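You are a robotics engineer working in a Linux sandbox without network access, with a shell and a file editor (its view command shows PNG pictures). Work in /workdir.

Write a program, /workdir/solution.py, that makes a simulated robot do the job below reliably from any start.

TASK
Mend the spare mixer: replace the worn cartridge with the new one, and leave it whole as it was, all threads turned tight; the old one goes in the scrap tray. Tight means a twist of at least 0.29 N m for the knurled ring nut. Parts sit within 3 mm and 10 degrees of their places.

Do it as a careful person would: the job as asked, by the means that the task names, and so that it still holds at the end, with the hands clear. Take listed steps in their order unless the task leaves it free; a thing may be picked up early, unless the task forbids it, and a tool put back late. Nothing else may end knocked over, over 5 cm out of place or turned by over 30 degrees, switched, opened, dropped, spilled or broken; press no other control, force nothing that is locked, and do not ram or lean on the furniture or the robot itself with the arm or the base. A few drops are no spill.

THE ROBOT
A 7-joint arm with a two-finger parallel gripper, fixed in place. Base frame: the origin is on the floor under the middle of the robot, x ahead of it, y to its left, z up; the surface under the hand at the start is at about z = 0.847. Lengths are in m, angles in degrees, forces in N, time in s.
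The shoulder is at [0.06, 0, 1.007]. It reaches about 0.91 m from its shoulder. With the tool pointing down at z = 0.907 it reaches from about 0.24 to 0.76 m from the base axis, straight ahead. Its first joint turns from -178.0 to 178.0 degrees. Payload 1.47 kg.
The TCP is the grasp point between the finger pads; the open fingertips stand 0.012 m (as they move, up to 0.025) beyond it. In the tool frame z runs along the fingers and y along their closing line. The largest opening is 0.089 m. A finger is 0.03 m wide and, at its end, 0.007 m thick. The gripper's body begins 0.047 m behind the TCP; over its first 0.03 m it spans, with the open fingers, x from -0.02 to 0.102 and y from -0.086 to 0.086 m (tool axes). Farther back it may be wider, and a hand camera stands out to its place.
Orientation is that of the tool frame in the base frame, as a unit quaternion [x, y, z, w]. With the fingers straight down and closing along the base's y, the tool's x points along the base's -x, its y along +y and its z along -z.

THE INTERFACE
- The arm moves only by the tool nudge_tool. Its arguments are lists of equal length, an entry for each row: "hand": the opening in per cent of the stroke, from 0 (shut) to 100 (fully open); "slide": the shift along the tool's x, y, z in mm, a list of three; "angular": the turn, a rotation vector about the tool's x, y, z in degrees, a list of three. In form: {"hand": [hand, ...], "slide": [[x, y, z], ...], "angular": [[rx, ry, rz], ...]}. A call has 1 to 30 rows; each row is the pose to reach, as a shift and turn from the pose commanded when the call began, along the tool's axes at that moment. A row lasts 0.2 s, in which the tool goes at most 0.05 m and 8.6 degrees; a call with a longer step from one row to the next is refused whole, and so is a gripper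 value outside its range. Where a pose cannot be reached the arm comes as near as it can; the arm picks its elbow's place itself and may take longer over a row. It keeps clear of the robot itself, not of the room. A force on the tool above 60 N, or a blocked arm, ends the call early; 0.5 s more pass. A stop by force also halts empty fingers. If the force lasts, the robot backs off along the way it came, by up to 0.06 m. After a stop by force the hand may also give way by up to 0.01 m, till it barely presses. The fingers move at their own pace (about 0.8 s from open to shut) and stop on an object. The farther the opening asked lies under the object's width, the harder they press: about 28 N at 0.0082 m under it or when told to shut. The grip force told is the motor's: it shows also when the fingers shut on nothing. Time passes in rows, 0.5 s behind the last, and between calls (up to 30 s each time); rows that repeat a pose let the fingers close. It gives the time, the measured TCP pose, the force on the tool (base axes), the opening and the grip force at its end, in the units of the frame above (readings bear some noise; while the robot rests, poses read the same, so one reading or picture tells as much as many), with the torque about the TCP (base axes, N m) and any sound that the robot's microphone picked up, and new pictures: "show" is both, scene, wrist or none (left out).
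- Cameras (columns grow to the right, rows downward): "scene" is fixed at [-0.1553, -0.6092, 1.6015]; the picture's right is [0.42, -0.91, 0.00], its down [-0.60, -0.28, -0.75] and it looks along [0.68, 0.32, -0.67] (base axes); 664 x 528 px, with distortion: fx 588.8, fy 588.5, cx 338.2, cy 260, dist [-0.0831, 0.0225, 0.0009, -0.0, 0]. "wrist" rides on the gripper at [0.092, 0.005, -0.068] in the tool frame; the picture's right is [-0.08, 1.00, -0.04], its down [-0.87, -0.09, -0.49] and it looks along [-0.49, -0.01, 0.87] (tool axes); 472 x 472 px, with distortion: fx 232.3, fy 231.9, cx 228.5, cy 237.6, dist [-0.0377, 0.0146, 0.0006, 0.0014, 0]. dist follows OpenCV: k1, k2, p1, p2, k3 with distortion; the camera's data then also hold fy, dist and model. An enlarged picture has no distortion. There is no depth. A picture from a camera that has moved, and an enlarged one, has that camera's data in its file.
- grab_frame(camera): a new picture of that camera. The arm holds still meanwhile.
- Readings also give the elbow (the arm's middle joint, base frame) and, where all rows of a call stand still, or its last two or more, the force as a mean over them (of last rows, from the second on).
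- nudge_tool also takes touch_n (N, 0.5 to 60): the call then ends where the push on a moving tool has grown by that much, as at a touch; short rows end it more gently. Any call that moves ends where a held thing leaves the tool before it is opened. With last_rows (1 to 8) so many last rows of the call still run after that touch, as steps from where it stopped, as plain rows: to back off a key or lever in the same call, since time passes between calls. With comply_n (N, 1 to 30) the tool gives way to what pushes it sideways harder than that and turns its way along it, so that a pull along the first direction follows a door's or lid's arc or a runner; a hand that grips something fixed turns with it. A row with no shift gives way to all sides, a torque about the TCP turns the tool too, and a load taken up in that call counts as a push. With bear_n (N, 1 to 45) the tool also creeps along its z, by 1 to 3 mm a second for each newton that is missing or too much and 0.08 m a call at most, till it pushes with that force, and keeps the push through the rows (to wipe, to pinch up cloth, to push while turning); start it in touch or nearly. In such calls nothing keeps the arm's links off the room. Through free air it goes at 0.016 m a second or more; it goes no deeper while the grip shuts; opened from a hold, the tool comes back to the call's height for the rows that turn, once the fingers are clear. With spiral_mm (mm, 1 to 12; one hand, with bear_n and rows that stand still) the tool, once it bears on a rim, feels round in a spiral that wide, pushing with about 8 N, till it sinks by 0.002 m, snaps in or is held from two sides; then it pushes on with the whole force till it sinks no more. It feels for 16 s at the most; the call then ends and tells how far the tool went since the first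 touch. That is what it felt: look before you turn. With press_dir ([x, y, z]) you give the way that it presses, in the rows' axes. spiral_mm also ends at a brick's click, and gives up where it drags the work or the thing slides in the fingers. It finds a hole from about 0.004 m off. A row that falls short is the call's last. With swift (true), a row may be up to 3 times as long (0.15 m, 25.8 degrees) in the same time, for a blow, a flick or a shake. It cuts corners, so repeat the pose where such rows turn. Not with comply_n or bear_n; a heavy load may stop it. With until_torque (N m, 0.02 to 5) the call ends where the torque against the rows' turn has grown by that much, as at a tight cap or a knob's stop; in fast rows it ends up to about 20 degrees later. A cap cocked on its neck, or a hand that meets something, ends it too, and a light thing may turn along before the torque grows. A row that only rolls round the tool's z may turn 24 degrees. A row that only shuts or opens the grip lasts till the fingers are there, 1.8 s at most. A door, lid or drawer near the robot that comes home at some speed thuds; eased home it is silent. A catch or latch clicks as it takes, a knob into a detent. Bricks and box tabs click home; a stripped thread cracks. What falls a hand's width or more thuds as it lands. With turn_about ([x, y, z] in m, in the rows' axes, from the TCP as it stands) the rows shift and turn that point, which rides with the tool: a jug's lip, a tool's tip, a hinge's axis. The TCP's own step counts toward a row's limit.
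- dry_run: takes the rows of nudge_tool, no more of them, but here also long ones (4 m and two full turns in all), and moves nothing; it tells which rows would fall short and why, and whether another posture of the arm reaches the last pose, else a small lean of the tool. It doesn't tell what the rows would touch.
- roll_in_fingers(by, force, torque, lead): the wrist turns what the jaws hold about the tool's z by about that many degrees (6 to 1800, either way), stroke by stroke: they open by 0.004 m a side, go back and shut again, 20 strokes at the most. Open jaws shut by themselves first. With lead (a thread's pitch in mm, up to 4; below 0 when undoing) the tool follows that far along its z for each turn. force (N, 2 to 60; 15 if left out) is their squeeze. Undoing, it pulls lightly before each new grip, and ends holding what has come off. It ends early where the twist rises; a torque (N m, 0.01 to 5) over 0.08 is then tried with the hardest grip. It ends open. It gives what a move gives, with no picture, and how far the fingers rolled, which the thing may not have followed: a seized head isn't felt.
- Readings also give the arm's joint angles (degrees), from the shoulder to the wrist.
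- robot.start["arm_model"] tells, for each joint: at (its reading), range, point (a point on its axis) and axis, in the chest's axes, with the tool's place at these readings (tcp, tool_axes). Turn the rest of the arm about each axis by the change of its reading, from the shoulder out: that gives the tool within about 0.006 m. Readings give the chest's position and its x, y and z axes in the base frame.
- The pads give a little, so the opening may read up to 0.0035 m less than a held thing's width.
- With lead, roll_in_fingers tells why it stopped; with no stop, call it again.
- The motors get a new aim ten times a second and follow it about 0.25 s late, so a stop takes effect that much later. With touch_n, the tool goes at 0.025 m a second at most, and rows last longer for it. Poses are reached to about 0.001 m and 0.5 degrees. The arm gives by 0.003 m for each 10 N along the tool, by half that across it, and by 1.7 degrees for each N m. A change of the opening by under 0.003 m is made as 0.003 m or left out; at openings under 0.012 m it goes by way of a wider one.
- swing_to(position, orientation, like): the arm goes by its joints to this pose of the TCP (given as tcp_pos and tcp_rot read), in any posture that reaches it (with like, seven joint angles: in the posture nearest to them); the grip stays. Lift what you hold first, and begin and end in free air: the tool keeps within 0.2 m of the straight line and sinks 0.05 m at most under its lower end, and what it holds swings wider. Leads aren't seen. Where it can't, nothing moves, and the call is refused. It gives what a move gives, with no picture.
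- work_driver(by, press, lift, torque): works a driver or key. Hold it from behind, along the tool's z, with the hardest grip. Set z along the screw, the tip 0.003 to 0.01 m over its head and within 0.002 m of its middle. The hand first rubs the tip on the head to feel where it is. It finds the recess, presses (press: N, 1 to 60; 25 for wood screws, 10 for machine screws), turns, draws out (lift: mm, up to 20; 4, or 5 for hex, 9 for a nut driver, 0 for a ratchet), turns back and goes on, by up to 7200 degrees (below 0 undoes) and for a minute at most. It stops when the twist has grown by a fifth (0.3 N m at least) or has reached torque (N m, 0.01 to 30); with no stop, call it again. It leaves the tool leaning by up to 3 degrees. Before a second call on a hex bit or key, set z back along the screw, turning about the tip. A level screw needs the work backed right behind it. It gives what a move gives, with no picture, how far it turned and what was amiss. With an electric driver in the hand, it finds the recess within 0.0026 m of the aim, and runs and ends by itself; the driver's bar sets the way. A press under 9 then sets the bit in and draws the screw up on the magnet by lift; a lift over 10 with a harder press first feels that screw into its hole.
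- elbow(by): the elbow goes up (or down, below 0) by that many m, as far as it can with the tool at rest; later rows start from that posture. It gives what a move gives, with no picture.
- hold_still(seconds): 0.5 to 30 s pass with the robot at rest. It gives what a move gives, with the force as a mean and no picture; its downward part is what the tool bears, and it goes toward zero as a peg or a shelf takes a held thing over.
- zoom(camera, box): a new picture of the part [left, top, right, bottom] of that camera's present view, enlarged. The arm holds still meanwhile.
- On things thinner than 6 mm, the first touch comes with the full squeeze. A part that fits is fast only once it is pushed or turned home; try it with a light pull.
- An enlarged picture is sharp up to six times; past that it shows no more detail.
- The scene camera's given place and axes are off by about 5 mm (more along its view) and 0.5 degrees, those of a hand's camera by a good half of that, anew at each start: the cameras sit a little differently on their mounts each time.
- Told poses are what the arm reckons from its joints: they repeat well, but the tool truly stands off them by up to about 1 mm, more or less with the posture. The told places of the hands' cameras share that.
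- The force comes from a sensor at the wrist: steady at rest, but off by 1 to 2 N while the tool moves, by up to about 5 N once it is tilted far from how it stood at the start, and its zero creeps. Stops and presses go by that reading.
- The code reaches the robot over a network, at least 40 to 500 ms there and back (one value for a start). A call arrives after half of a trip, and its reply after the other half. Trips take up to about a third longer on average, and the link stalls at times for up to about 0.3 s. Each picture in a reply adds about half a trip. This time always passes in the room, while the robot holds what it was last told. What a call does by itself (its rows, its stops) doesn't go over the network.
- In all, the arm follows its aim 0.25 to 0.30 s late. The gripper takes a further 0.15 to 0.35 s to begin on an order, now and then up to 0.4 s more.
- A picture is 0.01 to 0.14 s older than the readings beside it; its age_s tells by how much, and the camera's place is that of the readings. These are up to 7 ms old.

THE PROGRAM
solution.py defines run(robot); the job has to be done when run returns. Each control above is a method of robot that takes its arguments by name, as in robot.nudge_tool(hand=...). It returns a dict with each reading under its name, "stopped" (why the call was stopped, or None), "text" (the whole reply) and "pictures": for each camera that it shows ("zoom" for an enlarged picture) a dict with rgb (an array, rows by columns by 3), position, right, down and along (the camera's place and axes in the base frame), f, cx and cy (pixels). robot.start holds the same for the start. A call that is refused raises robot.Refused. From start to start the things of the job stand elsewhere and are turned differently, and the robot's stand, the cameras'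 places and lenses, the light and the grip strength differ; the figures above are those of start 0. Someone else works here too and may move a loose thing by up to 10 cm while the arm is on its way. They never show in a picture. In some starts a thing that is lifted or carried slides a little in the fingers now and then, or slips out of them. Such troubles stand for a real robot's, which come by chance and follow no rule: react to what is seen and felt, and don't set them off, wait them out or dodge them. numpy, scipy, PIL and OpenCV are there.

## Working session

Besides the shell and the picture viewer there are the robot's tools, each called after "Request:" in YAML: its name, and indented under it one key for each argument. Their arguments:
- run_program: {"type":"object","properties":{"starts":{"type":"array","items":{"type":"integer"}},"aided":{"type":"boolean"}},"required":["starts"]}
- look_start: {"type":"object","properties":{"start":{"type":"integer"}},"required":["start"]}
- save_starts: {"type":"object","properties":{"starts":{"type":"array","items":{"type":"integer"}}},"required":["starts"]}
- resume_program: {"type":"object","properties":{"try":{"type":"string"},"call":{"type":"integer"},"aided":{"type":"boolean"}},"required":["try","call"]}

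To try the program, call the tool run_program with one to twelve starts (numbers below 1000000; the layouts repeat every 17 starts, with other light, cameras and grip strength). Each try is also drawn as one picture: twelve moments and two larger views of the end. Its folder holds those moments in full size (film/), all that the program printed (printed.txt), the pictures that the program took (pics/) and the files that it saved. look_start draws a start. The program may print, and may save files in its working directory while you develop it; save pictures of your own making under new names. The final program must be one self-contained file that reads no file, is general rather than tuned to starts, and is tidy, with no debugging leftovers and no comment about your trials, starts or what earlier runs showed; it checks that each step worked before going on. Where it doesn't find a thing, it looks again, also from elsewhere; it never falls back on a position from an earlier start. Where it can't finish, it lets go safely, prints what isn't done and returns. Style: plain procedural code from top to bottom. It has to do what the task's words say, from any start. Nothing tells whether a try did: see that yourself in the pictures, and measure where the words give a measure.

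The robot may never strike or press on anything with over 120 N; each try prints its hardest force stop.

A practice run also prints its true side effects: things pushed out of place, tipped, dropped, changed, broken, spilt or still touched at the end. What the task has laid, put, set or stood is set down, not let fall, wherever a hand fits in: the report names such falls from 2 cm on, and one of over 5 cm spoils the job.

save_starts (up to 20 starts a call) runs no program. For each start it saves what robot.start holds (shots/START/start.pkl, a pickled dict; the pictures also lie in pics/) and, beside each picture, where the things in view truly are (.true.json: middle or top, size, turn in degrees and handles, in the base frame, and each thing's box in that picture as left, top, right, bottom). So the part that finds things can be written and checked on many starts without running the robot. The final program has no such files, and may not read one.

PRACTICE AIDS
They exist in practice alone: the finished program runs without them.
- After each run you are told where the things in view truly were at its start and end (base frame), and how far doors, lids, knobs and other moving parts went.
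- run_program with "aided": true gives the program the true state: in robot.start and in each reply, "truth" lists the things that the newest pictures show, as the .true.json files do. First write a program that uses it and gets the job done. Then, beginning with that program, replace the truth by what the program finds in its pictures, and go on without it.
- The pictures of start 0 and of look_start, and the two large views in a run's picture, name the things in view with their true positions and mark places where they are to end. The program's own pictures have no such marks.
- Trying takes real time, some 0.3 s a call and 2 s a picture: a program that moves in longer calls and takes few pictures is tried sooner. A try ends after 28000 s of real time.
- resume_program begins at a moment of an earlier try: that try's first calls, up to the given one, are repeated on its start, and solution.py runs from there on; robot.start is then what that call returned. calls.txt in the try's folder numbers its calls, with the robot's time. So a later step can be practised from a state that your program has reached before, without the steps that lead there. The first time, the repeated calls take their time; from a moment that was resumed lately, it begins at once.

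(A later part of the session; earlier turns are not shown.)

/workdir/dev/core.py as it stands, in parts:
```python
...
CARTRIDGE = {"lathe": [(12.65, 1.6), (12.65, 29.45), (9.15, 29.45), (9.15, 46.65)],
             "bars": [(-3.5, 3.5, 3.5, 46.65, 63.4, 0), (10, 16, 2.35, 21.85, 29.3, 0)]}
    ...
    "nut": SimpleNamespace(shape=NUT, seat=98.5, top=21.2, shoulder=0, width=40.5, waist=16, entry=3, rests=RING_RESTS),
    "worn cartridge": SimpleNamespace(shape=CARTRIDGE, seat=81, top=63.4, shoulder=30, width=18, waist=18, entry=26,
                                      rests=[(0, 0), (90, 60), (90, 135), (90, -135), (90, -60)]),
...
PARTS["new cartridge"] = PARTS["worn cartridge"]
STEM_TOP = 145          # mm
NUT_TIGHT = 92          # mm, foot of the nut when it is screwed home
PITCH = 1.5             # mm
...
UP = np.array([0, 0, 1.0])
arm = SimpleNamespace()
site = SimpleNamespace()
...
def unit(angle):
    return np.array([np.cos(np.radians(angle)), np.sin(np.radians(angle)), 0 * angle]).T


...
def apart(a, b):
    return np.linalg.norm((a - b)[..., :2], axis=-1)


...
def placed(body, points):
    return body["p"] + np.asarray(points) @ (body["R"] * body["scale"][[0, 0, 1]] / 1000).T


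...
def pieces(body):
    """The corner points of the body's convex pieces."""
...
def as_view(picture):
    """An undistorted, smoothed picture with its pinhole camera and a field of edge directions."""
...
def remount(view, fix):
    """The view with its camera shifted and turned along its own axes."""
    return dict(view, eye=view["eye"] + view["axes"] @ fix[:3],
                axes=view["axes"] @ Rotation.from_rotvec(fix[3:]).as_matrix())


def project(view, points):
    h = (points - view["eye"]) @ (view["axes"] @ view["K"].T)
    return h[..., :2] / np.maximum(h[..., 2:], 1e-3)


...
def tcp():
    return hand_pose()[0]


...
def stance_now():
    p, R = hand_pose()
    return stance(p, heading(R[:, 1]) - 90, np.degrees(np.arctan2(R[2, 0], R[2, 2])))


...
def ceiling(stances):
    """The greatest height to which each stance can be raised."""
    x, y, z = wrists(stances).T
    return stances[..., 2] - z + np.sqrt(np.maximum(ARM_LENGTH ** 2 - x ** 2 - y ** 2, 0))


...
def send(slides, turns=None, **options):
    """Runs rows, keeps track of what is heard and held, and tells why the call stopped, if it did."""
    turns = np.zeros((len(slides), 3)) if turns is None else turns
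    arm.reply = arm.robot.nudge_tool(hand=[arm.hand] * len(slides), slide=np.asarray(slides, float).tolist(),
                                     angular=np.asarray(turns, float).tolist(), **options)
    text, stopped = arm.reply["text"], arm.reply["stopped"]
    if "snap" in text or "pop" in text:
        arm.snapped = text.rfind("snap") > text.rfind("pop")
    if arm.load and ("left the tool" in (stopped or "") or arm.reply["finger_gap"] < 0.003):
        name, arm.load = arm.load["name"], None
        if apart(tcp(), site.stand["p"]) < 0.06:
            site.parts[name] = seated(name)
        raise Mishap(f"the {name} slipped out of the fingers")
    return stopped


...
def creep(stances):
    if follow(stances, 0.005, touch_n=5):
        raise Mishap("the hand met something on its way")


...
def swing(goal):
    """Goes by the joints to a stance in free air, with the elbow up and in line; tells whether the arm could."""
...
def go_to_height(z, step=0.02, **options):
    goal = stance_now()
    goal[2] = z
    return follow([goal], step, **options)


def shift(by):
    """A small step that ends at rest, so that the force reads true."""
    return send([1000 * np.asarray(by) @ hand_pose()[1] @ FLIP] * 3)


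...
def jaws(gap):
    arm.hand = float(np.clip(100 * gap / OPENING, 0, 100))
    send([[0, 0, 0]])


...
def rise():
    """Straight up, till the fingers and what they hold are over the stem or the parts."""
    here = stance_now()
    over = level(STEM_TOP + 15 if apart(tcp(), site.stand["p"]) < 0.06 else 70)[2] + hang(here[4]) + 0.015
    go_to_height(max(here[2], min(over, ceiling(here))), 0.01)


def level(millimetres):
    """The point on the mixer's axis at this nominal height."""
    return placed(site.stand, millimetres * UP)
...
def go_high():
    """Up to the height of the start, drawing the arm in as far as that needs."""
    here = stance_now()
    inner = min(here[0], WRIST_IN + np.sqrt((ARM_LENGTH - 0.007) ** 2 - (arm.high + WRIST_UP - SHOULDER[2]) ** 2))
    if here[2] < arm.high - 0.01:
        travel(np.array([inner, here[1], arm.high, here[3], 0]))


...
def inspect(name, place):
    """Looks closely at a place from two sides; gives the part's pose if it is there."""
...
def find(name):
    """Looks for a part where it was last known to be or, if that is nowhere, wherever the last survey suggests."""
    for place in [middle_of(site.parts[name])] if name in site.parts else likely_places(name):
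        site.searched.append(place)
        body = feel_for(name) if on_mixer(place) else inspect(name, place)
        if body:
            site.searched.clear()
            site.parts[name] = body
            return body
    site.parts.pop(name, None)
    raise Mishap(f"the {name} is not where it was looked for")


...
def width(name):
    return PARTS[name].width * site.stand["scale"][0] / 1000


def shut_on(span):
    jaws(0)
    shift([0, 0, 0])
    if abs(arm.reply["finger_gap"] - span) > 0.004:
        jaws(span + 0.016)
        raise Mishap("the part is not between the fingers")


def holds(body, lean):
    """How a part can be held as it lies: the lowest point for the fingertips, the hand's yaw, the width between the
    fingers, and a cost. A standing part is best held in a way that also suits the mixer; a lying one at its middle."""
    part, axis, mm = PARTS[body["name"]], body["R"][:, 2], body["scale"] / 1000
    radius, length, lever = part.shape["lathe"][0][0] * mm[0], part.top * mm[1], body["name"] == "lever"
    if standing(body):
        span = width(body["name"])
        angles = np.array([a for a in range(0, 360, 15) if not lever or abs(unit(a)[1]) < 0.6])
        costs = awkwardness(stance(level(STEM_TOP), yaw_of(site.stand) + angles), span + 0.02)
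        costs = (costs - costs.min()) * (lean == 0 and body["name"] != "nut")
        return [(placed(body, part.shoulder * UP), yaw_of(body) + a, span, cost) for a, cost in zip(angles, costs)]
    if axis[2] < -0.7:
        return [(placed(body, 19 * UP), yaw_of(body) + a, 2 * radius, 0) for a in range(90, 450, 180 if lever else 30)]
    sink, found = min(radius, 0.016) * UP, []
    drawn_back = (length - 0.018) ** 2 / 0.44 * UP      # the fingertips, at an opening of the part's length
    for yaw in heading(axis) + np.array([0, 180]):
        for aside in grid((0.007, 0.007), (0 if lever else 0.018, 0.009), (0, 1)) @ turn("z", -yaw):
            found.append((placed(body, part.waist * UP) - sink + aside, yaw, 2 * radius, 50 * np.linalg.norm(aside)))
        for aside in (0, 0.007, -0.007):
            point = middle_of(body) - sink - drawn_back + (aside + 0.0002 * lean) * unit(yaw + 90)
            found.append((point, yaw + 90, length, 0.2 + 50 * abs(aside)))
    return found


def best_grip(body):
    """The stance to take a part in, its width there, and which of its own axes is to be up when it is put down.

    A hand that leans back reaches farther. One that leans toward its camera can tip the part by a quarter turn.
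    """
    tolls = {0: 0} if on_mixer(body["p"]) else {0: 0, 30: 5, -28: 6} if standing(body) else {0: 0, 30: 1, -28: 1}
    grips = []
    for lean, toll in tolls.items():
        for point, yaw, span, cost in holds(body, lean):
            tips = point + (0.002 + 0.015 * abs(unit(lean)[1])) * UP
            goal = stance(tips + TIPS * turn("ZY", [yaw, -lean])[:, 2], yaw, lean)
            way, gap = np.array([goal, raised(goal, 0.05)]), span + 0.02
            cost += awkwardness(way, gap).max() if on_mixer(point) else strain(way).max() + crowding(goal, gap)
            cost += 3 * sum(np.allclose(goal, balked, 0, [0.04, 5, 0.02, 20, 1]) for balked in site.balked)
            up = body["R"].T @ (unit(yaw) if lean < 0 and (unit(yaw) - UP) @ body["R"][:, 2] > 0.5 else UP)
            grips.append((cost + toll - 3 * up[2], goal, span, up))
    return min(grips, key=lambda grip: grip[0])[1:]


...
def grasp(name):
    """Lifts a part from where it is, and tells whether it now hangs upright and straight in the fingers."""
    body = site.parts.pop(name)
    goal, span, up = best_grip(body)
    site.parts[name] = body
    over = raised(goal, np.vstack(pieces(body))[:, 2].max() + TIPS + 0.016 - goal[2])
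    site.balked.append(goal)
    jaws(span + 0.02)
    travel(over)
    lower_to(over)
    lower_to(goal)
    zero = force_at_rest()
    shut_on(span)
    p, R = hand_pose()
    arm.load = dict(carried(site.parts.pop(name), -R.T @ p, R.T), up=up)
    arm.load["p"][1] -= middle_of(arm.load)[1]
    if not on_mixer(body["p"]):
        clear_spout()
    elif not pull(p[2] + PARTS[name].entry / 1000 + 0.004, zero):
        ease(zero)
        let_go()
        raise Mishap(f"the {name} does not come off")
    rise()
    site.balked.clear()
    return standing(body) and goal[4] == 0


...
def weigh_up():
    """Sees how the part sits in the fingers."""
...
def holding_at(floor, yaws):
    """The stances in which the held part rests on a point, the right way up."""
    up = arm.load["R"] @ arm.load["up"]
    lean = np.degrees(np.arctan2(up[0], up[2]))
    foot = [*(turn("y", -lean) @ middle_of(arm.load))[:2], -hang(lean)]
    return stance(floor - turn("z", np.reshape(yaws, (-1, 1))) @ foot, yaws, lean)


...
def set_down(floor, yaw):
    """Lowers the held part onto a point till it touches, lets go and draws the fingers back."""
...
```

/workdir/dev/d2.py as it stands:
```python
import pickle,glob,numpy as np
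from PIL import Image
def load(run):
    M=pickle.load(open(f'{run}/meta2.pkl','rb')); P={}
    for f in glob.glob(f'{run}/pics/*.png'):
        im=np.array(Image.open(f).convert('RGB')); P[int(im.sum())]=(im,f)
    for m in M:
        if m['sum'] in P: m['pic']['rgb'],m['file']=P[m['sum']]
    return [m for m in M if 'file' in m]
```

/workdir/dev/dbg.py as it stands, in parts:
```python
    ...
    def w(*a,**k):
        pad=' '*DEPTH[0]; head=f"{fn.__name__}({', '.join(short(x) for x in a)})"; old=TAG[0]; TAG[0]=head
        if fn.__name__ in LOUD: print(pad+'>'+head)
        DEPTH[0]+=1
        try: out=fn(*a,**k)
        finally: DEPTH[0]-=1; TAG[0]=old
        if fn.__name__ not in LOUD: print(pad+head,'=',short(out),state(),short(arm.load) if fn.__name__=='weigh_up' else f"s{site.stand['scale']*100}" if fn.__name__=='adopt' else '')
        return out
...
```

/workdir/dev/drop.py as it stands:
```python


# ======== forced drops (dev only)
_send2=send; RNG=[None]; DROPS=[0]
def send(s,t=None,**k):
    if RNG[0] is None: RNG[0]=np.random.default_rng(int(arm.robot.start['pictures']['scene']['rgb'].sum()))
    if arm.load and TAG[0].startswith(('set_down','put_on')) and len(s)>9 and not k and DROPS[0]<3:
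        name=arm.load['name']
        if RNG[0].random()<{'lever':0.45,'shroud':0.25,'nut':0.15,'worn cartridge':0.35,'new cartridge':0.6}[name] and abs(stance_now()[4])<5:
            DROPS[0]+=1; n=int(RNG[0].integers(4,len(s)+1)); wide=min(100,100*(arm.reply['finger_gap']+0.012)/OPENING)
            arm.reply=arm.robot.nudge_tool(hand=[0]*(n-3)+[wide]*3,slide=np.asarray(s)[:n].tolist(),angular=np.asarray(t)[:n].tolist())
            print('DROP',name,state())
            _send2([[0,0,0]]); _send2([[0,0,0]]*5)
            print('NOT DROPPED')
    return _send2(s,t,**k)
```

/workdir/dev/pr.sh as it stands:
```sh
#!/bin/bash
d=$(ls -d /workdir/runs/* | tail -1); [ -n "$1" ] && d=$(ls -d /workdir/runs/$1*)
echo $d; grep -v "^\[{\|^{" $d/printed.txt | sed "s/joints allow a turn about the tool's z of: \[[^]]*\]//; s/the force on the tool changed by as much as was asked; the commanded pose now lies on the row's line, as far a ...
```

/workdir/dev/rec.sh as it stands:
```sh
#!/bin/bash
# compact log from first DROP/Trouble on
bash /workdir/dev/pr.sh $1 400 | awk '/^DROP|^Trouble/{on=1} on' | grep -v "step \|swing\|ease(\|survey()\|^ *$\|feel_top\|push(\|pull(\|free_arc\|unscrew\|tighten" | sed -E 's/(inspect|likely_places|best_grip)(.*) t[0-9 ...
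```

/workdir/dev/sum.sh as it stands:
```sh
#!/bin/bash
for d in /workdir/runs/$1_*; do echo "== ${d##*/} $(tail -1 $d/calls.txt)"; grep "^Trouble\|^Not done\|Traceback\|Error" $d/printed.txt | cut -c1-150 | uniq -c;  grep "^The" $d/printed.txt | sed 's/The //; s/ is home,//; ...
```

```bash
cd /workdir; bash dev/sum.sh 021 | sed 's/ *\([0-9]*\) Trouble: the/\1/; s/ out of the fingers//; s/ it was looked for//; s/ on its way//' | cut -c1-90 | tr '\n' ';' | sed 's/==/\n==/g'; echo; grep -h -A25 Traceback runs/021_*/printed.txt | head -40; grep -h "^cpu" runs/021_*/printed.txt | tr '\n' ' '
cat > dev/rec2.sh <<'EOF'
#!/bin/bash
bash /workdir/dev/rec.sh $1 900 | grep -v "truth\|likely\|^Trouble: the hand met\|weigh_up() = True\|set_down(\|persist\|slipped" | sed -E 's/ cartridge//; s/inspect\(([a-z]*), [^)]*\)/insp \1/; s/stopped in row//; s/([0-9])\.[0-9]([] ])/\1\2/g; s/  +/ /g; s/(\.[0-9]{2})[0-9]/\1/g' | sed -n "$2"
EOF
echo; bash dev/rec2.sh 021_start108 1,60p
```

```text
== 021_start102 1042 1809.1 s nudge_tool;1 lever slipped.;1 lever is not where.;1 hand met something.;1 lever is not where.;2 hand met something.;3 lever slipped.;      1 Trouble: row 1 steps farther than a row can; nothing moved.;1 part is not between the fingers.;1 shroud is not where.;new cartridge -0.5|nut 0.4 N m, -2.1|shroud -0.9|lever +0.4|mixer is mended.|;
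== 021_start104 971 1657.9 s nudge_tool;1 lever slipped.;1 part is not between the fingers.;1 lever is not where.;1 new cartridge slipped.;1 hand met something.;1 new cartridge slipped.;1 hand met something.;new cartridge +0.3|nut 0.4 N m, +0.1|shroud +0.3|lever +0.1|mixer is mended.|;
== 021_start108 1002 2037.0 s nudge_tool;1 lever slipped.;1 new cartridge is not where.;1 hand met something.;1 new cartridge slipped.;1 part is not between the fingers.;1 new cartridge slipped.;1 new cartridge is not where.;1 part is not between the fingers.;1 hand met something.;3 part is not between the fingers.;1 hand met something.;2 scrap tray is not in sight.;1 hand met something.;13 scrap tray is not in sight.;      1 Not done: put in the new cartridge, screw on the nut, put on the shroud, put on th;;
== 021_start110 779 1366.2 s nudge_tool;2 lever slipped.;1 new cartridge slipped.;1 new cartridge is not where.;new cartridge -0.6|nut 0.4 N m, -1.2|shroud -1.4|lever -0.2|mixer is mended.|;
== 021_start112 857 1473.4 s nudge_tool;1 worn cartridge slipped.;1 hand met something.;3re is no ground under the part.;2 worn cartridge slipped.;new cartridge +0.0|nut 0.4 N m, +0.0|shroud -0.1|lever -0.1|mixer is mended.|;
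== 021_start115 915 1778.9 s nudge_tool;1 new cartridge slipped.;1 new cartridge is not where.;1 part is not between the fingers.;1 new cartridge is not where.;2 new cartridge slipped.;1 new cartridge is not where.;1 new cartridge slipped.;new cartridge +0.2|nut 0.4 N m, -0.3|shroud +0.2|lever -0.1|mixer is mended.|;
== 021_start116 722 1567.1 s nudge_tool;1 lever slipped.;1 shroud slipped.;8 shroud is not where.;1 part is not between the fingers.;1 shroud is not where.;1 part is not between the fingers.;2 shroud is not where.;      1 Not done: take off the shroud, take off the nut, put the worn cartridge in the tra;;
== 021_start117 1650 3128.2 s nudge_tool;1 worn cartridge slipped.;1 worn cartridge is not where.;1 part is not between the fingers.;1 worn cartridge is not where.;1 hand met something.;1 worn cartridge slipped.;1 new cartridge slipped.;1 new cartridge is not where.;1 hand met something.;      1 Trouble: row 1 steps farther than a row can; nothing moved.;      1 Trouble: stopped in row 1: the held thing left the tool; the commanded pose is now;new cartridge -0.9|nut 0.4 N m, -0.4|shroud -0.1|lever -0.3|mixer is mended.|;
cpu 107.019224994 cpu 102.086104882 cpu 101.763381831 cpu 79.053828105 cpu 85.948590338 cpu 92.462773238 cpu 98.696496918 cpu 105.562672826 
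DROP lever t154 p[ 373 -157 868] w-30 l0 g54.4
 insp lever = <p[ 428 -185 754] yaw-140 tilt0 sc0.81>
 grip = ([0.41, -26.75, 0.78, -36.01, 0],0.04,[0.0, 0.0, 1])
 grasp(lever) = True t231 p[ 428 -185 863. ] w-36 l0 g42 
 ! 7: TOUCH t238 p[ 373 -156 781] w-30 l0 g42.2
 centre_on_shroud() = None t270 p[ 548 -101 867] w-43 l0 g63 
 grip = ([0.49, -11.69, 0.86, -12.63, 0],0.04,[0.0, 0.0, 1])
 ! heard: pop t309 p[ 548 -100 873] w-13 l-0 g47.9
 grasp(shroud) = True t312 p[ 548 -100 945] w-13 l-0 g47 
 ! 7: TOUCH t322 p[614 174 782] w-0 l0 g47.9
 grip = ([0.49, -11.69, 0.87, -12.63, 0],0.04,[0.0, 0.0, 1])
 grasp(nut) = True t432 p[ 548 -100 947] w-12 l-1 g40 
 ! 7: TOUCH t445 p[ 478 -426 783. ] w30 l-1 g40.8
 grip = ([0.49, -11.69, 0.88, -12.63, 0],0.01,[0.0, 0.0, 1])
 grasp(worn) = True t506 p[ 547 -100 974] w-12 l0 g18 
 ! 7: TOUCH t515 p[ 410 -303 815] w4 l1 g18.0
 insp new = None
Trouble: the new is not where it was looked for.
 insp new = <p[ 447. -233 768] yaw-148 tilt89 sc0.83>
 grip = ([0.48, -30.72, 0.78, 27.79, -28],0.02,[0.00, 0.00, 1])
 ! 6: TOUCH t640 p[ 477 -248. 798] w28 l-28 g44.9
 insp new = <p[ 453 -229. 768] yaw-149 tilt90 sc0.90>
 grip = ([0.48, -31.20, 0.77, -61.30, 0],0.05,[-0.50, -0.86, 0.00])
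 grasp(new) = False t721 p[ 474 -251 859] w-62 l0 g59 
DROP new t724 p[ 365. -368. 890] w-92 l0 g71.7
 insp new = <p[ 446. -315 773. ] yaw132 tilt90 sc0.86>
 grip = ([0.51, -41.89, 0.79, 95.87, -28],0.02,[-0.00, -0.00, 1])
Trouble: the part is not between the fingers.
 insp new = <p[ 399. -313 759] yaw65 tilt0 sc0.80>
 grip = ([0.46, -42.72, 0.81, 101.37, 0],0.01,[0.0, 0.0, 1])
 grasp(new) = True t887 p[ 398 -313 890] w101 l-0 g18 
DROP new t891 p[ 536 -132 933] w41 l0 g29.9
Trouble: the new is not where it was looked for.
 insp new = <p[ 455 -327 772] yaw131 tilt89 sc0.80>
 grip = ([0.51, -43.59, 0.79, 94.72, -28],0.02,[0.00, 0.00, 1])
Trouble: the part is not between the fingers.
 insp new = <p[ 460. -331 772] yaw132 tilt89 sc0.85>
 grip = ([0.50, -42.79, 0.78, 5.16, 0],0.05,[-0.37, -0.92, 0.00])
 ! 8: TOUCH t1100 p[ 433 -346 796] w5 l-0 g79.6
 insp new = <p[ 460 -331 772] yaw132 tilt89 sc0.84>
 grip = ([0.51, -42.72, 0.79, 95.04, -28],0.02,[0.00, 0.00, 1])
Trouble: the part is not between the fingers.
 insp new = <p[ 459 -329 772] yaw132 tilt89 sc0.79>
 grip = ([0.52, -41.46, 0.78, -84.28, 0],0.02,[-0.39, -0.91, 0.00])
Trouble: the part is not between the fingers.
 insp new = <p[ 463 -333. 773] yaw132 tilt89 sc0.85>
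 grip = ([0.52, -40.04, 0.79, 97.37, 30],0.02,[-0.35, -0.93, 0.00])
Trouble: the part is not between the fingers.
 insp new = <p[ 461 -334 772] yaw124 tilt89 sc0.84>
 grip = ([0.51, -43.69, 0.79, -78.15, 30],0.02,[-0.40, -0.91, 0.00])
 grasp(new) = False t1421 p[ 431 -354 866] w-78 l30 g28 
 ! 3: TOUCH t1435 p[ 411 -452 791. ] w101 l30 g27.9
 insp new = <p[ 382 -477 772] yaw117 tilt89 sc0.84>
 grip = ([0.58, -53.18, 0.79, -80.46, -28],0.02,[0.00, -0.00, 1])
 grasp(new) = False t1482 p[ 407 -463 866] w-80 l-28 g27 
 ! 8: TOUCH t1490 p[ 470 -281 800] w-103 l65 g27.9
Trouble: the scrap tray is not in sight.
 ! 6: TOUCH t1578 p[ 472. -280 807] w-103 l52 g27.9
Trouble: the scrap tray is not in sight.
 ! 22: TOUCH t2030 p[ 300 -178 823] w140 l-0 g27.9
```

```bash
cd /workdir && for s in 102 117; do echo "== $s"; bash dev/rec.sh 021_start$s 900 | grep -v "truth\|likely" | grep -B7 -A6 "steps farther" | cut -c1-140; done; echo == 112;  bash dev/rec.sh 021_start112 900 | grep -v "likely" | sed -n 3,32p | cut -c1-140
```

```text
== 102
  grip = ([0.529, -35.092, 0.986, -5.766, 0.0],0.017,[0.0, 0.0, 1.0])
 grasp(worn cartridge) = True t1158 p[ 492.9 -304.2 1078.9] w-6 l-0 g18.0 
DROP worn cartridge t1160 p[ 434.7 -410.7 1079.7] w-2 l0 g18.0
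NOT DROPPED
  ! out of reach, approached as far as the arm can: row 2 (row 2: joint 1 at its end (1 is at  t1164 p[ 433.7 -412.4 1080.3] w-2 l0 g18.0
  weigh_up() = True t1164 p[ 433.7 -412.4 1080.3] w-2 l0 g18.0 <p[  0.3  -0.3 -56. ] yaw165.3 tilt0.5 sc0.78>
  ! out of reach, approached as far as the arm can: row 6 (row 6: joint 1 at its end (1 is at  t1166 p[ 427.  -422.3 1060.9] w-1 l1 g18.0
Trouble: row 1 steps farther than a row can; nothing moved.
  ! out of reach, approached as far as the arm can: row 1 (row 1: joint 1 at its end (1 is at  t1168 p[ 427.7 -421.5 1066.9] w-1 l1 g18.0
  weigh_up() = True t1205 p[ 363.  -358.2  940.2] w-30 l0 g18.0 <p[ -1.2  -0.3 -60.5] yaw165.6 tilt4.5 sc0.76>
  ! stopped in row 8: TOUCH t1209 p[ 369.1 -361.   907. ] w-30 l-4 g18.0
 set_down([0.363, -0.358, 0.849], -19.797) = None t1213 p[ 371.3 -361.8  958.3] w-30 l-4 g38.0 
 inspect(worn cartridge, [0.363, -0.358, 0.878]) = <p[ 366.4 -359.2  848.8] yaw147.5 tilt0.0 sc0.94>
  grip = ([0.472, -49.531, 0.905, -17.002, 0.0],0.017,[0.0, 0.0, 1.0])
== 117
  grip = ([0.417, -35.138, 0.750, 0.072, 0.0],0.041,[0.0, 0.0, 1.0])
 grasp(nut) = True t1862 p[ 401.1 -241.1  836.3] w0 l-0 g41.9 
  weigh_up() = True t1871 p[ 622.2 -319.   959.1] w-149 l-1 g41.9 <p[  0.4  -0.  -25.7] yaw15.3 tilt0.4 sc0.92>
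  ! stopped in row 20: TOUCH t1883 p[ 621.7 -320.5  848.9] w-149 l-0 g41.9
 put_on() = None t1885 p[ 623.  -321.   848.9] w-149 l-0 g62.1 
  ! stopped in row 3: the torque grew by the amount asked t2072 p[ 622.  -320.2  845.5] w-19 l-0 g41.6
  ! out of reach, approached as far as the arm can: row 3 (row 3: joint 1 at its end (1 is at  t2099 p[ 621.5 -319.2  983.3] w10 l-0 g25.3
Trouble: row 1 steps farther than a row can; nothing moved.
  ! out of reach, approached as far as the arm can: row 1 (row 1: joint 1 at its end (1 is at  t2101 p[ 621.7 -318.8  986.3] w10 l-0 g25.3
  !  t2318 p[ 622.1 -320.2  845.9] w-20 l-0 g41.3
  grip = ([0.646, -29.655, 0.851, -148.655, 0.0],0.041,[0.0, 0.0, 1.0])
 grasp(nut) = True t2488 p[ 622.1 -319.9  929.2] w-148 l-0 g41.6 
  weigh_up() = True t2491 p[ 622.8 -321.1  958.6] w-149 l0 g41.6 <p[ -0.   -0.  -27.1] yaw15.2 tilt0.2 sc0.85>
  ! stopped in row 20: TOUCH t2504 p[ 622.3 -320.3  851. ] w-149 l0 g41.6
== 112
  truth [([0.54, -0.56, 0.709], -38.0, 90)]
 inspect(worn cartridge, [0.548, -0.555, 0.693]) = <p[ 561.2 -535.8  711.3] yaw142.0 tilt90.0 sc0.92>
  grip = ([0.717, -47.648, 0.729, -99.682, -28.0],0.025,[-0.366, -0.930, -0.000])
  ! stopped in row 7: TOUCH t528 p[ 544.2 -530.4  733.8] w-100 l-28 g45.2
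Trouble: the hand met something on its way.
  truth [([0.536, -0.558, 0.709], -29.0, 90)]
 inspect(worn cartridge, [0.541, -0.560, 0.711]) = <p[ 552.1 -531.6  710.5] yaw151.5 tilt90.0 sc0.88>
  grip = ([0.707, -47.638, 0.728, -109.180, -28.0],0.025,[-0.294, -0.955, -0.000])
 grasp(worn cartridge) = False t610 p[ 536.  -522.7  809.8] w-109 l-28 g25.5 
  weigh_up() = True t620 p[703.4  46.4 760.1] w-97 l-28 g25.5 <p[  1.9   0.1 -18.8] yaw78.5 tilt131.3 sc0.63>
Trouble: there is no ground under the part.
  weigh_up() = True t664 p[676.2 -55.7 777.7] w66 l-42 g25.5 <p[ -2.1   0.2 -23.3] yaw76.7 tilt141.0 sc0.79>
  ! out of reach, approached as far as the arm can: row 3 (row 3: the arm is stretched; short  t666 p[678.  -60.7 772.5] w66 l-47 g25.5
  ! out of reach, approached as far as the arm can: row 4 (row 4: the arm is stretched; short  t668 p[675.6 -60.9 767.9] w66 l-48 g25.5
Trouble: there is no ground under the part.
  weigh_up() = True t713 p[ 310.8 -447.1  797.2] w-65 l-51 g25.5 <p[ -1.2  -0.1 -23.4] yaw78.6 tilt129.7 sc0.82>
Trouble: there is no ground under the part.
DROP worn cartridge t755 p[ 391.7 -244.1 1033.6] w128 l-11 g37.2
Trouble: the worn cartridge slipped out of the fingers.
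  truth [([0.453, -0.143, 0.707], 128.0, 90)]
 inspect(worn cartridge, [0.463, -0.575, 0.693]) = None
  truth [([0.453, -0.143, 0.707], 128.0, 90)]
 inspect(worn cartridge, [0.448, -0.155, 0.693]) = <p[ 477.9 -124.4  707. ] yaw128.3 tilt89.7 sc0.87>
  grip = ([0.404, -18.513, 0.725, 123.330, -28.0],0.025,[0.002, 0.005, 1.0])
 grasp(worn cartridge) = False t837 p[ 443.2 -127.8  810. ] w123 l-28 g28.3 
  weigh_up() = False t843 p[ 291.8 -415.1  757.5] w103 l61 g28.3 <p[-17.3   0.2 -30.1] yaw-76.7 tilt61.3 sc0.87>
  ! stopped in row 19: TOUCH t848 p[ 291.1 -415.5  726.2] w102 l61 g28.3
 set_down([0.273, -0.42, 0.693], -163.011) = None t853 p[ 328.2 -402.9  803.3] w106 l61 g48.4 
  truth [([0.272, -0.421, 0.725], -152.0, 0)]
 inspect(worn cartridge, [0.273, -0.420, 0.728]) = <p[ 272.5 -422.6  694. ] yaw118.9 tilt0.0 sc0.90>
```

```bash
cd /workdir && python3 - <<'EOF'
import sys; sys.path.insert(0,'/workdir/dev')
import numpy as np, cv2
from d2 import load
import core as C
M=[m for m in load('/workdir/runs/021_start108') if m['tag'].startswith('inspect(new')]
print(len(M))
ims=[]
for m in M[-14:-8]:
    v=C.remount(C.as_view(m['pic']),m['mount']); im=m['pic']['rgb'].copy()
    c=C.pieces(m['tray'])[0]; uv=C.project(v,c[[1,3,7,5]]); cv2.polylines(im,[np.int32(uv)],True,(255,255,0),1)
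    ims.append(cv2.resize(im,(300,300)))
cv2.imwrite('/workdir/dev/v.png',np.hstack(ims)[...,::-1])
print([t for m in M for t in m['truth'] if 'tray' in t['name']][-2:])
EOF
```

```text
26
[{'name': 'scrap tray', 'top': [0.426, -0.498, 0.759], 'size': [0.094, 0.116], 'yaw': -154.0}, {'name': 'scrap tray', 'centre': [0.426, -0.498, 0.768], 'size': [0.099, 0.122, 0.027], 'yaw': -154.0, 'tilt': 0, 'foot_top_z': [0.755, 0.782]}]
```

View /workdir/dev/v.png

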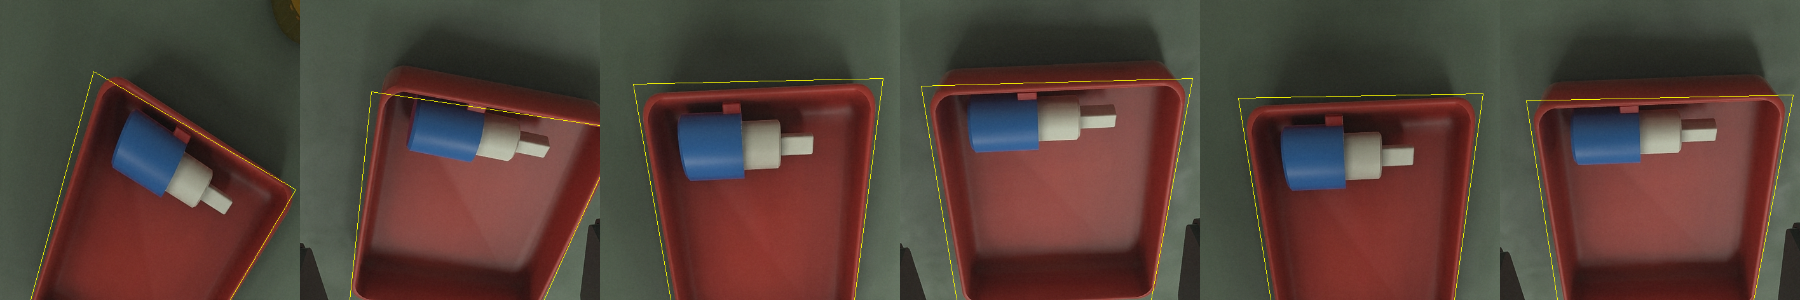

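```bash
cd /workdir && python3 - <<'EOF'
import re,glob
for f in sorted(glob.glob('runs/01[5-7]_*/printed.txt'))+sorted(glob.glob('runs/021_*/printed.txt')):
    J=[int(x) for x in re.findall(r' j(-?\d+)',open(f).read())]
    print(f[5:8]+f[14:17].strip('/p'),min(J),max(J),end=' | ')
print()
for s,t0,t1 in ((102,880,1170),(117,1600,2100)):
    L=open(f'runs/021_start{s}/printed.txt').read().split('\n'); last=None
    for l in L:
        m=re.search(r't(\d+) p\[(.*?)\] w(-?\d+) l(-?\d+).* j(-?\d+)',l)
        if m and t0<int(m[1])<t1 and 'step' not in l:
            p=[float(x) for x in m[2].split()]; r=((p[0]-60)**2+p[1]**2)**.5
            if last is None or abs(int(m[5])-last)>4: print(s,l.strip()[:14],'t',m[1],'r%.0f z%.0f'%(r,p[2]),'w',m[3],'l',m[4],'j',m[5]); last=int(m[5])
EOF
```

```text
01524 -19 15 | 01531 -46 48 | 01532 -28 32 | 01533 -46 45 | 01534 -72 36 | 01538 -31 11 | 01540 -42 20 | 01541 -23 15 | 01545 -20 9 | 01546 -38 14 | 01547 -33 24 | 01558 -22 15 | 01624 -32 18 | 01641 -52 16 | 01654 -47 10 | 01660 -41 17 | 01675 -26 16 | 01692 -19 28 | 01724 -28 17 | 01741 -27 13 | 01775 -28 15 | 021102 -128 25 | 021104 -34 158 | 021108 -52 107 | 021110 -135 37 | 021112 -53 43 | 021115 -55 43 | 021116 -42 51 | 021117 -146 141 | 
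102 grasp(lever) = t 887 r522 z960 w 110 l -0 j -115
102 weigh_up() = T t 897 r506 z910 w -90 l -0 j -120
102 weigh_up() = T t 972 r373 z910 w 90 l 0 j -88
102 feel_top(nut)  t 998 r529 z1021 w -6 l 0 j -116
102 !  t1017 p[ 49 t 1017 r529 z966 w -120 l 0 j -123
102 pull(0.9796, [ t 1096 r528 z981 w -6 l 0 j -115
102 weigh_up() = T t 1104 r392 z910 w -90 l 0 j -72
102 ! stopped in r t 1107 r393 z874 w -90 l 0 j -77
102 set_down([0.42 t 1112 r393 z958 w -90 l 0 j -69
102 feel_top(worn  t 1126 r529 z1052 w -6 l -0 j -118
102 DROP worn cart t 1160 r556 z1080 w -2 l 0 j -128
117 grasp(new cart t 1622 r566 z836 w -87 l 0 j -14
117 weigh_up() = T t 1684 r438 z789 w -72 l 62 j -68
117 inspect(new ca t 1710 r448 z838 w 75 l -0 j -103
117 weigh_up() = T t 1746 r646 z960 w -149 l -0 j -145
117 inspect(nut, [ t 1836 r427 z838 w -5 l 0 j -100
117 weigh_up() = T t 1871 r646 z959 w -149 l -1 j -144
117 tighten() = 0. t 2093 r647 z844 w 10 l -0 j -139
117 ! out of reach t 2099 r646 z983 w 10 l -0 j -146
```

```bash
cd /workdir && grep "grasp(\|best_grip\|weigh_up" runs/021_start108/printed.txt | sed -E 's/best_grip.* t([0-9]+) p/grip t\1 p/; s/p\[[^]]*\]//; s/<p.*//' | cut -c1-90 | tail -22; echo; bash dev/rec.sh 021_start117 900 | grep -v "truth\|likely" | grep -B6 -A5 "Trouble: stopped in row 1" | cut -c1-140
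```

```text
  weigh_up() = True t440  w30 l-0 F[-0.2  0.2 -0.6] g40.8 j2 
  grip t472  w-13 l-0 F[-0.3  0.5 -0.2] g0.0 j-13 
 grasp(worn cartridge) = True t506  w-12 l0 F[-0.5  0.1 -0.5] g18.0 j-13 
  weigh_up() = True t510  w4 l0 F[-0.7  0.1  0. ] g18.0 j4 
  grip t622  w-2 l-0 F[-0.9  0.   0.1] g70.0 j6 
  grip t694  w57 l-0 F[-0.6  0.4  0.1] g70.0 j4 
 grasp(new cartridge) = False t721  w-62 l0 F[-0.4 -0.1 -0.4] g59.5 j-6 
  grip t772  w64 l-0 F[-0.7  0.1  0. ] g70.0 j-8 
  grip t860  w-73 l-0 F[-0.6  0.   0.1] g70.0 j3 
 grasp(new cartridge) = True t887  w101 l-0 F[-0.7 -0.2 -0.5] g18.4 j18 
  grip t1009  w-11 l-0 F[-0.8  0.1  0.8] g69.7 j10 
  grip t1088  w3 l0 F[-0.9 -0.1  0.4] g69.7 j10 
  grip t1152  w2 l0 F[-1.   0.1  0.9] g69.7 j6 
  grip t1232  w2 l0 F[-0.9 -0.2  1.1] g70.0 j6 
  grip t1308  w114 l0 F[-0.8 -0.5  1.1] g70.0 j-3 
  grip t1394  w-72 l-0 F[-0.5 -0.2  1.1] g70.0 j7 
 grasp(new cartridge) = False t1421  w-78 l30 F[-0.3 -0.4  0. ] g28.6 j-8 
  weigh_up() = True t1431  w101 l30 F[-1.1 -0.6 -0.2] g27.9 j7 
  grip t1454  w-68 l0 F[-0.7 -0.8  1. ] g70.0 j-15 
 grasp(new cartridge) = False t1482  w-80 l-28 F[-0.8 -0.4 -0.5] g27.9 j3 
  weigh_up() = True t1487  w-102 l62 F[-0.8 -0.8 -0.2] g27.9 j-52 
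  weigh_up() = True t1575  w-102 l65 F[-0.5 -0.3  0.1] g27.9 j107 

 grasp(shroud) = True t2786 p[ 446.6 -331.6  838.1] w1 l-0 g48.3 
  weigh_up() = True t2796 p[ 622.  -319.7  958.3] w-149 l-0 g48.3 <p[  0.3   0.1 -27.5] yaw15.1 tilt0.4 sc0.96>
  ! stopped in row 22: TOUCH t2809 p[ 622.  -320.2  846. ] w-149 l-0 g48.3
 put_on() = None t2811 p[ 622.  -320.1  846. ] w-149 l-0 g68.5 
   ! heard: snap t2841 p[ 622.7 -319.8  870.8] w-149 l-1 g25.9
  ! stopped in row 1: the held thing left the tool t2850 p[ 620.6 -318.8  872.9] w-149 l0 g25.6
Trouble: stopped in row 1: the held thing left the tool; the commanded pose is now the measured one.
  grip = ([0.646, -29.655, 0.844, -148.655, 0.0],0.048,[0.0, 0.0, 1.0])
   ! heard: pop t2945 p[ 622.9 -320.6  858. ] w-149 l-0 g48.3
 grasp(shroud) = True t2947 p[ 623.2 -320.6  927.3] w-149 l-0 g48.3 
  weigh_up() = True t2951 p[ 622.3 -320.3  958.7] w-149 l-0 g48.3 <p[  0.6  -0.  -27.3] yaw15.1 tilt0.3 sc0.94>
  ! stopped in row 23: TOUCH t2961 p[ 622.4 -321.   845.7] w-149 l-0 g48.3
```

```bash
cd /workdir && bash dev/rec.sh 021_start117 900 | sed -E 's/ cartridge//; s/([0-9])\.[0-9]([] ])/\1\2/g; s/  +/ /g' | grep -v "weigh_up() = True\|persist" | sed -n 1,34p | cut -c1-130; echo; bash dev/rec.sh 021_start115 900 | sed -E 's/ cartridge//; s/([0-9])\.[0-9]([] ])/\1\2/g; s/  +/ /g' | grep -v "weigh_up() = True\|persist" | sed -n 1,16p | cut -c1-130
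```

```text
DROP worn t676 p[ 607. -347 1029] w-132 l0 g30.4
Trouble: the worn slipped out of the fingers.
Trouble: the worn is not where it was looked for.
 likely_places(worn) = [[0.766, -0.269, 0.723],[0.811, -0.114, 0.723],[0.756, -0.069, 0.723],[0.601, -0.344, 0.723]]
 truth [([0.761, -0.285, 0.738], 152.0, 90)]
 inspect(worn, [0.766, -0.269, 0.723]) = <p[ 774 -256 737. ] yaw-27 tilt89 sc0.84>
 grip = ([0.742, -22.079, 0.75, 5.421, 30],0.064,[0.756, 0.654, 0.005])
 grasp(worn) = False t844 p[ 747. -278 839. ] w6 l30 g65 
 ! stopped in row 8: TOUCH t858 p[ 271 -383 750] w-102 l26 g65.3
 set_down([0.281, -0.374, 0.723], 40.586) = None t864 p[ 256 -395 838] w-104 l26 g85 
 truth [([0.273, -0.382, 0.738], -140.0, 90)]
 inspect(worn, [0.281, -0.375, 0.736]) = <p[ 251 -357 737] yaw-139 tilt90 sc0.79>
 grip = ([0.434, -60.944, 0.754, -11.263, -28],0.025,[-0.000, -0.000, 1])
Trouble: the part is not between the fingers.
 truth [([0.226, -0.325, 0.735], 29.0, 90)]
 inspect(worn, [0.272, -0.381, 0.737]) = None
Trouble: the worn is not where it was looked for.
 likely_places(worn) = [[0.221, -0.314, 0.723],[0.151, -0.539, 0.723],[0.541, -0.669, 0.723]]
 truth [([0.226, -0.325, 0.735], 29.0, 90)]
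 inspect(worn, [0.221, -0.314, 0.723]) = <p[ 210 -295 737] yaw-150 tilt90 sc0.91>
 grip = ([0.368, -59.937, 0.754, 0.677, -28],0.025,[-0.002, -0.004, 1])
 ! stopped in row 7: TOUCH t1024 p[ 244 -318 768. ] w1 l-28 g46.1
Trouble: the hand met something on its way.
 truth [([0.234, -0.319, 0.736], 25.0, 90)]
 inspect(worn, [0.226, -0.323, 0.737]) = <p[ 220 -289 737] yaw-154 tilt90 sc0.93>
 grip = ([0.360, -61.190, 0.754, 3.207, -28],0.025,[-0.002, -0.007, 1])
 grasp(worn) = False t1106 p[ 232 -316 840] w3 l-28 g29 
 ! stopped in row 6: TOUCH t1119 p[ 307 -345 754] w72 l61 g29.1
 set_down([0.296, -0.359, 0.723], -126.679) = None t1125 p[ 330 -313 834] w77 l61 g48 
 truth [([0.296, -0.36, 0.756], -113.0, 0)]
 inspect(worn, [0.296, -0.36, 0.757]) = <p[ 297 -360 723] yaw157 tilt0 sc0.91>
 grip = ([0.431, -56.667, 0.781, 70.903, 0],0.018,[0.0, 0.0, 1])
 grasp(worn) = True t1159 p[ 296 -360 867] w71 l-0 g18 
DROP worn t1162 p[ 421. -517 867] w11 l0 g30.4

DROP new t521 p[ 198 -557 948] w41 l0 g29.2
Trouble: the new slipped out of the fingers.
Trouble: the new is not where it was looked for.
 likely_places(new) = [[0.222, -0.615, 0.768]]
 truth [([0.218, -0.631, 0.779], -7.0, 90)]
 inspect(new, [0.222, -0.615, 0.768]) = <p[ 222 -601 781] yaw-7 tilt89 sc0.83>
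 grip = ([0.625, -76.727, 0.796, 20.302, 0],0.024,[-0.607, 0.794, 0.005])
 grasp(new) = False t677 p[ 204. -608 876] w20 l-0 g27 
 weigh_up() = False t686 p[ 490 -458 830] w-71 l0 g27 <p[-10. -0 -14] yaw89 tilt89 sc0.83>
 ! stopped in row 20: TOUCH t691 p[ 489 -459 796] w-72 l0 g27.2
 set_down([0.507, -0.450, 0.768], 24.800) = None t697 p[ 489 -458 874. ] w-72 l0 g46 
 truth [([0.508, -0.451, 0.781], -65.0, 90)]
 inspect(new, [0.507, -0.451, 0.782]) = <p[ 480 -462 782. ] yaw-64 tilt89 sc0.74>
 grip = ([0.633, -45.289, 0.800, -70.701, -28],0.024,[-0.002, 0.002, 1])
Trouble: the part is not between the fingers.
 truth [([0.427, -0.499, 0.782], -54.0, 90)]
```

```bash
cd /workdir && python3 - <<'EOF'
import re,glob,collections,numpy as np
D=collections.defaultdict(list)
for f in glob.glob('runs/01[5-8]_*/printed.txt')+glob.glob('runs/02[01]_*/printed.txt'):
    sp=None
    for l in open(f):
        m=re.search(r'best_grip\(<.*tilt([\d.]+).*\) = \(\[.*?\],([\d.]+),',l)
        if m: sp=float(m[2])*1000; tl=round(float(m[1])/90)
        m=re.search(r'grasp\((.*)\) = .* g([\d.]+) j',l)
        if m: D[m[1][-5:],tl,int(sp>55)].append(float(m[2])-sp)
for k,v in sorted(D.items()): print(k,len(v),np.percentile(v,[0,10,50,90,100]).round(1))
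EOF
python3 - <<'EOF'
s=open('/workdir/dev/core.py').read()
def rep(a,b,n=1):
    global s
    assert s.count(a)==n,(a,s.count(a))
    s=s.replace(a,b)
rep('width=18, waist=18,','width=18, waist=14,')
rep('sink, found = min(radius, 0.016) * UP, []','sink, found = min(radius + 0.001, 0.016) * UP, []')
rep('(0 if lever else 0.018, 0.009)','(0.008, 0.008)')
rep('''            found.append((point, yaw + 90, length, 0.2 + 50 * abs(aside)))
''','''            found.append((point, yaw + 90, length, 0.2 + 50 * abs(aside)))
            if part.shape is CARTRIDGE and not lean:
                found.append((placed(body, part.top * UP) - sink + aside * unit(yaw + 90), yaw, STEM_WIDTH, 1))
''')
rep('''STEM_TOP = 145          # mm
''','''STEM_WIDTH = 0.007
STEM_TOP = 145          # mm
''')
rep('''    lean = np.degrees(np.arctan2(up[0], up[2]))
''','''    lean = np.clip(np.degrees(np.arctan2(up[0], up[2])), -28, 68)
''')
rep('''    """Straight up, till the fingers and what they hold are over the stem or the parts."""''',
'''    """Straight up, till the fingers and what they hold are over the stem or the parts.

    If the first joint has wound away from the hand's bearing, the arm goes on up and takes its usual posture again.
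    """''')
rep('''    go_to_height(max(here[2], min(over, ceiling(here))), 0.01)
''','''    go_to_height(max(here[2], min(over, ceiling(here))), 0.01)
    if abs(arm.reply["joint angles"][0] - here[1]) > 60:
        go_high()
        swing(stance_now())
''')
open('/workdir/dev/core.py','w').write(s)
EOF
```

```text
('hroud', 0, 0) 83 [-0.7 -0.5  0.2  0.5  0.8]
('hroud', 1, 0) 1 [0. 0. 0. 0. 0.]
('lever', 0, 0) 101 [-0.8 -0.5  0.1  0.5  0.7]
('lever', 1, 0) 25 [-0.7 -0.5 -0.3  0.1  0.4]
('lever', 2, 0) 17 [-1.5 -1.2 -1.   0.2  1.3]
('nut', 0, 0) 80 [-0.6 -0.1  0.3  0.7  0.8]
('nut', 1, 0) 3 [-0.6 -0.5  0.1  0.2  0.2]
('nut', 2, 0) 3 [-0.6 -0.5 -0.2 -0.1 -0.1]
('ridge', 0, 0) 93 [-0.3 -0.1  0.   0.3  0.5]
('ridge', 1, 0) 30 [-0.6 -0.2  1.4  3.2  3.7]
('ridge', 1, 1) 5 [-0.5 -0.2  0.4  0.5  0.5]
```

```bash
cd /workdir && python3 - <<'EOF'
s=open('/workdir/dev/core.py').read()
def rep(a,b,n=1):
    global s
    assert s.count(a)==n,(a,s.count(a))
    s=s.replace(a,b)
rep('''def shut_on(span):
    jaws(0)
    shift([0, 0, 0])
    if abs(arm.reply["finger_gap"] - span) > 0.004:
''','''def shut_on(span):
    """Grips something of this width. By the tray, a little more than that may be its wall, caught with the part."""
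    jaws(0)
    shift([0, 0, 0])
    if not -0.004 < arm.reply["finger_gap"] - span < (0.0018 if apart(tcp(), site.tray["p"]) < 0.09 else 0.004):
''')
rep('''sum(np.allclose(goal, balked, 0, [0.04, 5, 0.02, 20, 1]) for balked in site.balked)''','''sum(np.allclose([*goal, span], balked, 0, [0.04, 5, 0.02, 20, 1, 0.002]) for balked in site.balked)''')
rep('site.balked.append(goal)','site.balked.append([*goal, span])')
rep('''            cost += 3 * sum(np.allclose([*goal, span], balked, 0, [0.04, 5, 0.02, 20, 1, 0.002]) for balked in site.balked)''',
'''            cost += 3 * sum(np.allclose([*goal, span], old, 0, [0.04, 5, 0.02, 20, 1, 0.002]) for old in site.balked)''')
open('/workdir/dev/core.py','w').write(s)
EOF
awk 'length>120' dev/core.py; cat dev/core.py dev/dbg.py dev/drop.py > solution.py; python3 -c "import ast;ast.parse(open('/workdir/solution.py').read())"
```

```text
(no output)
```

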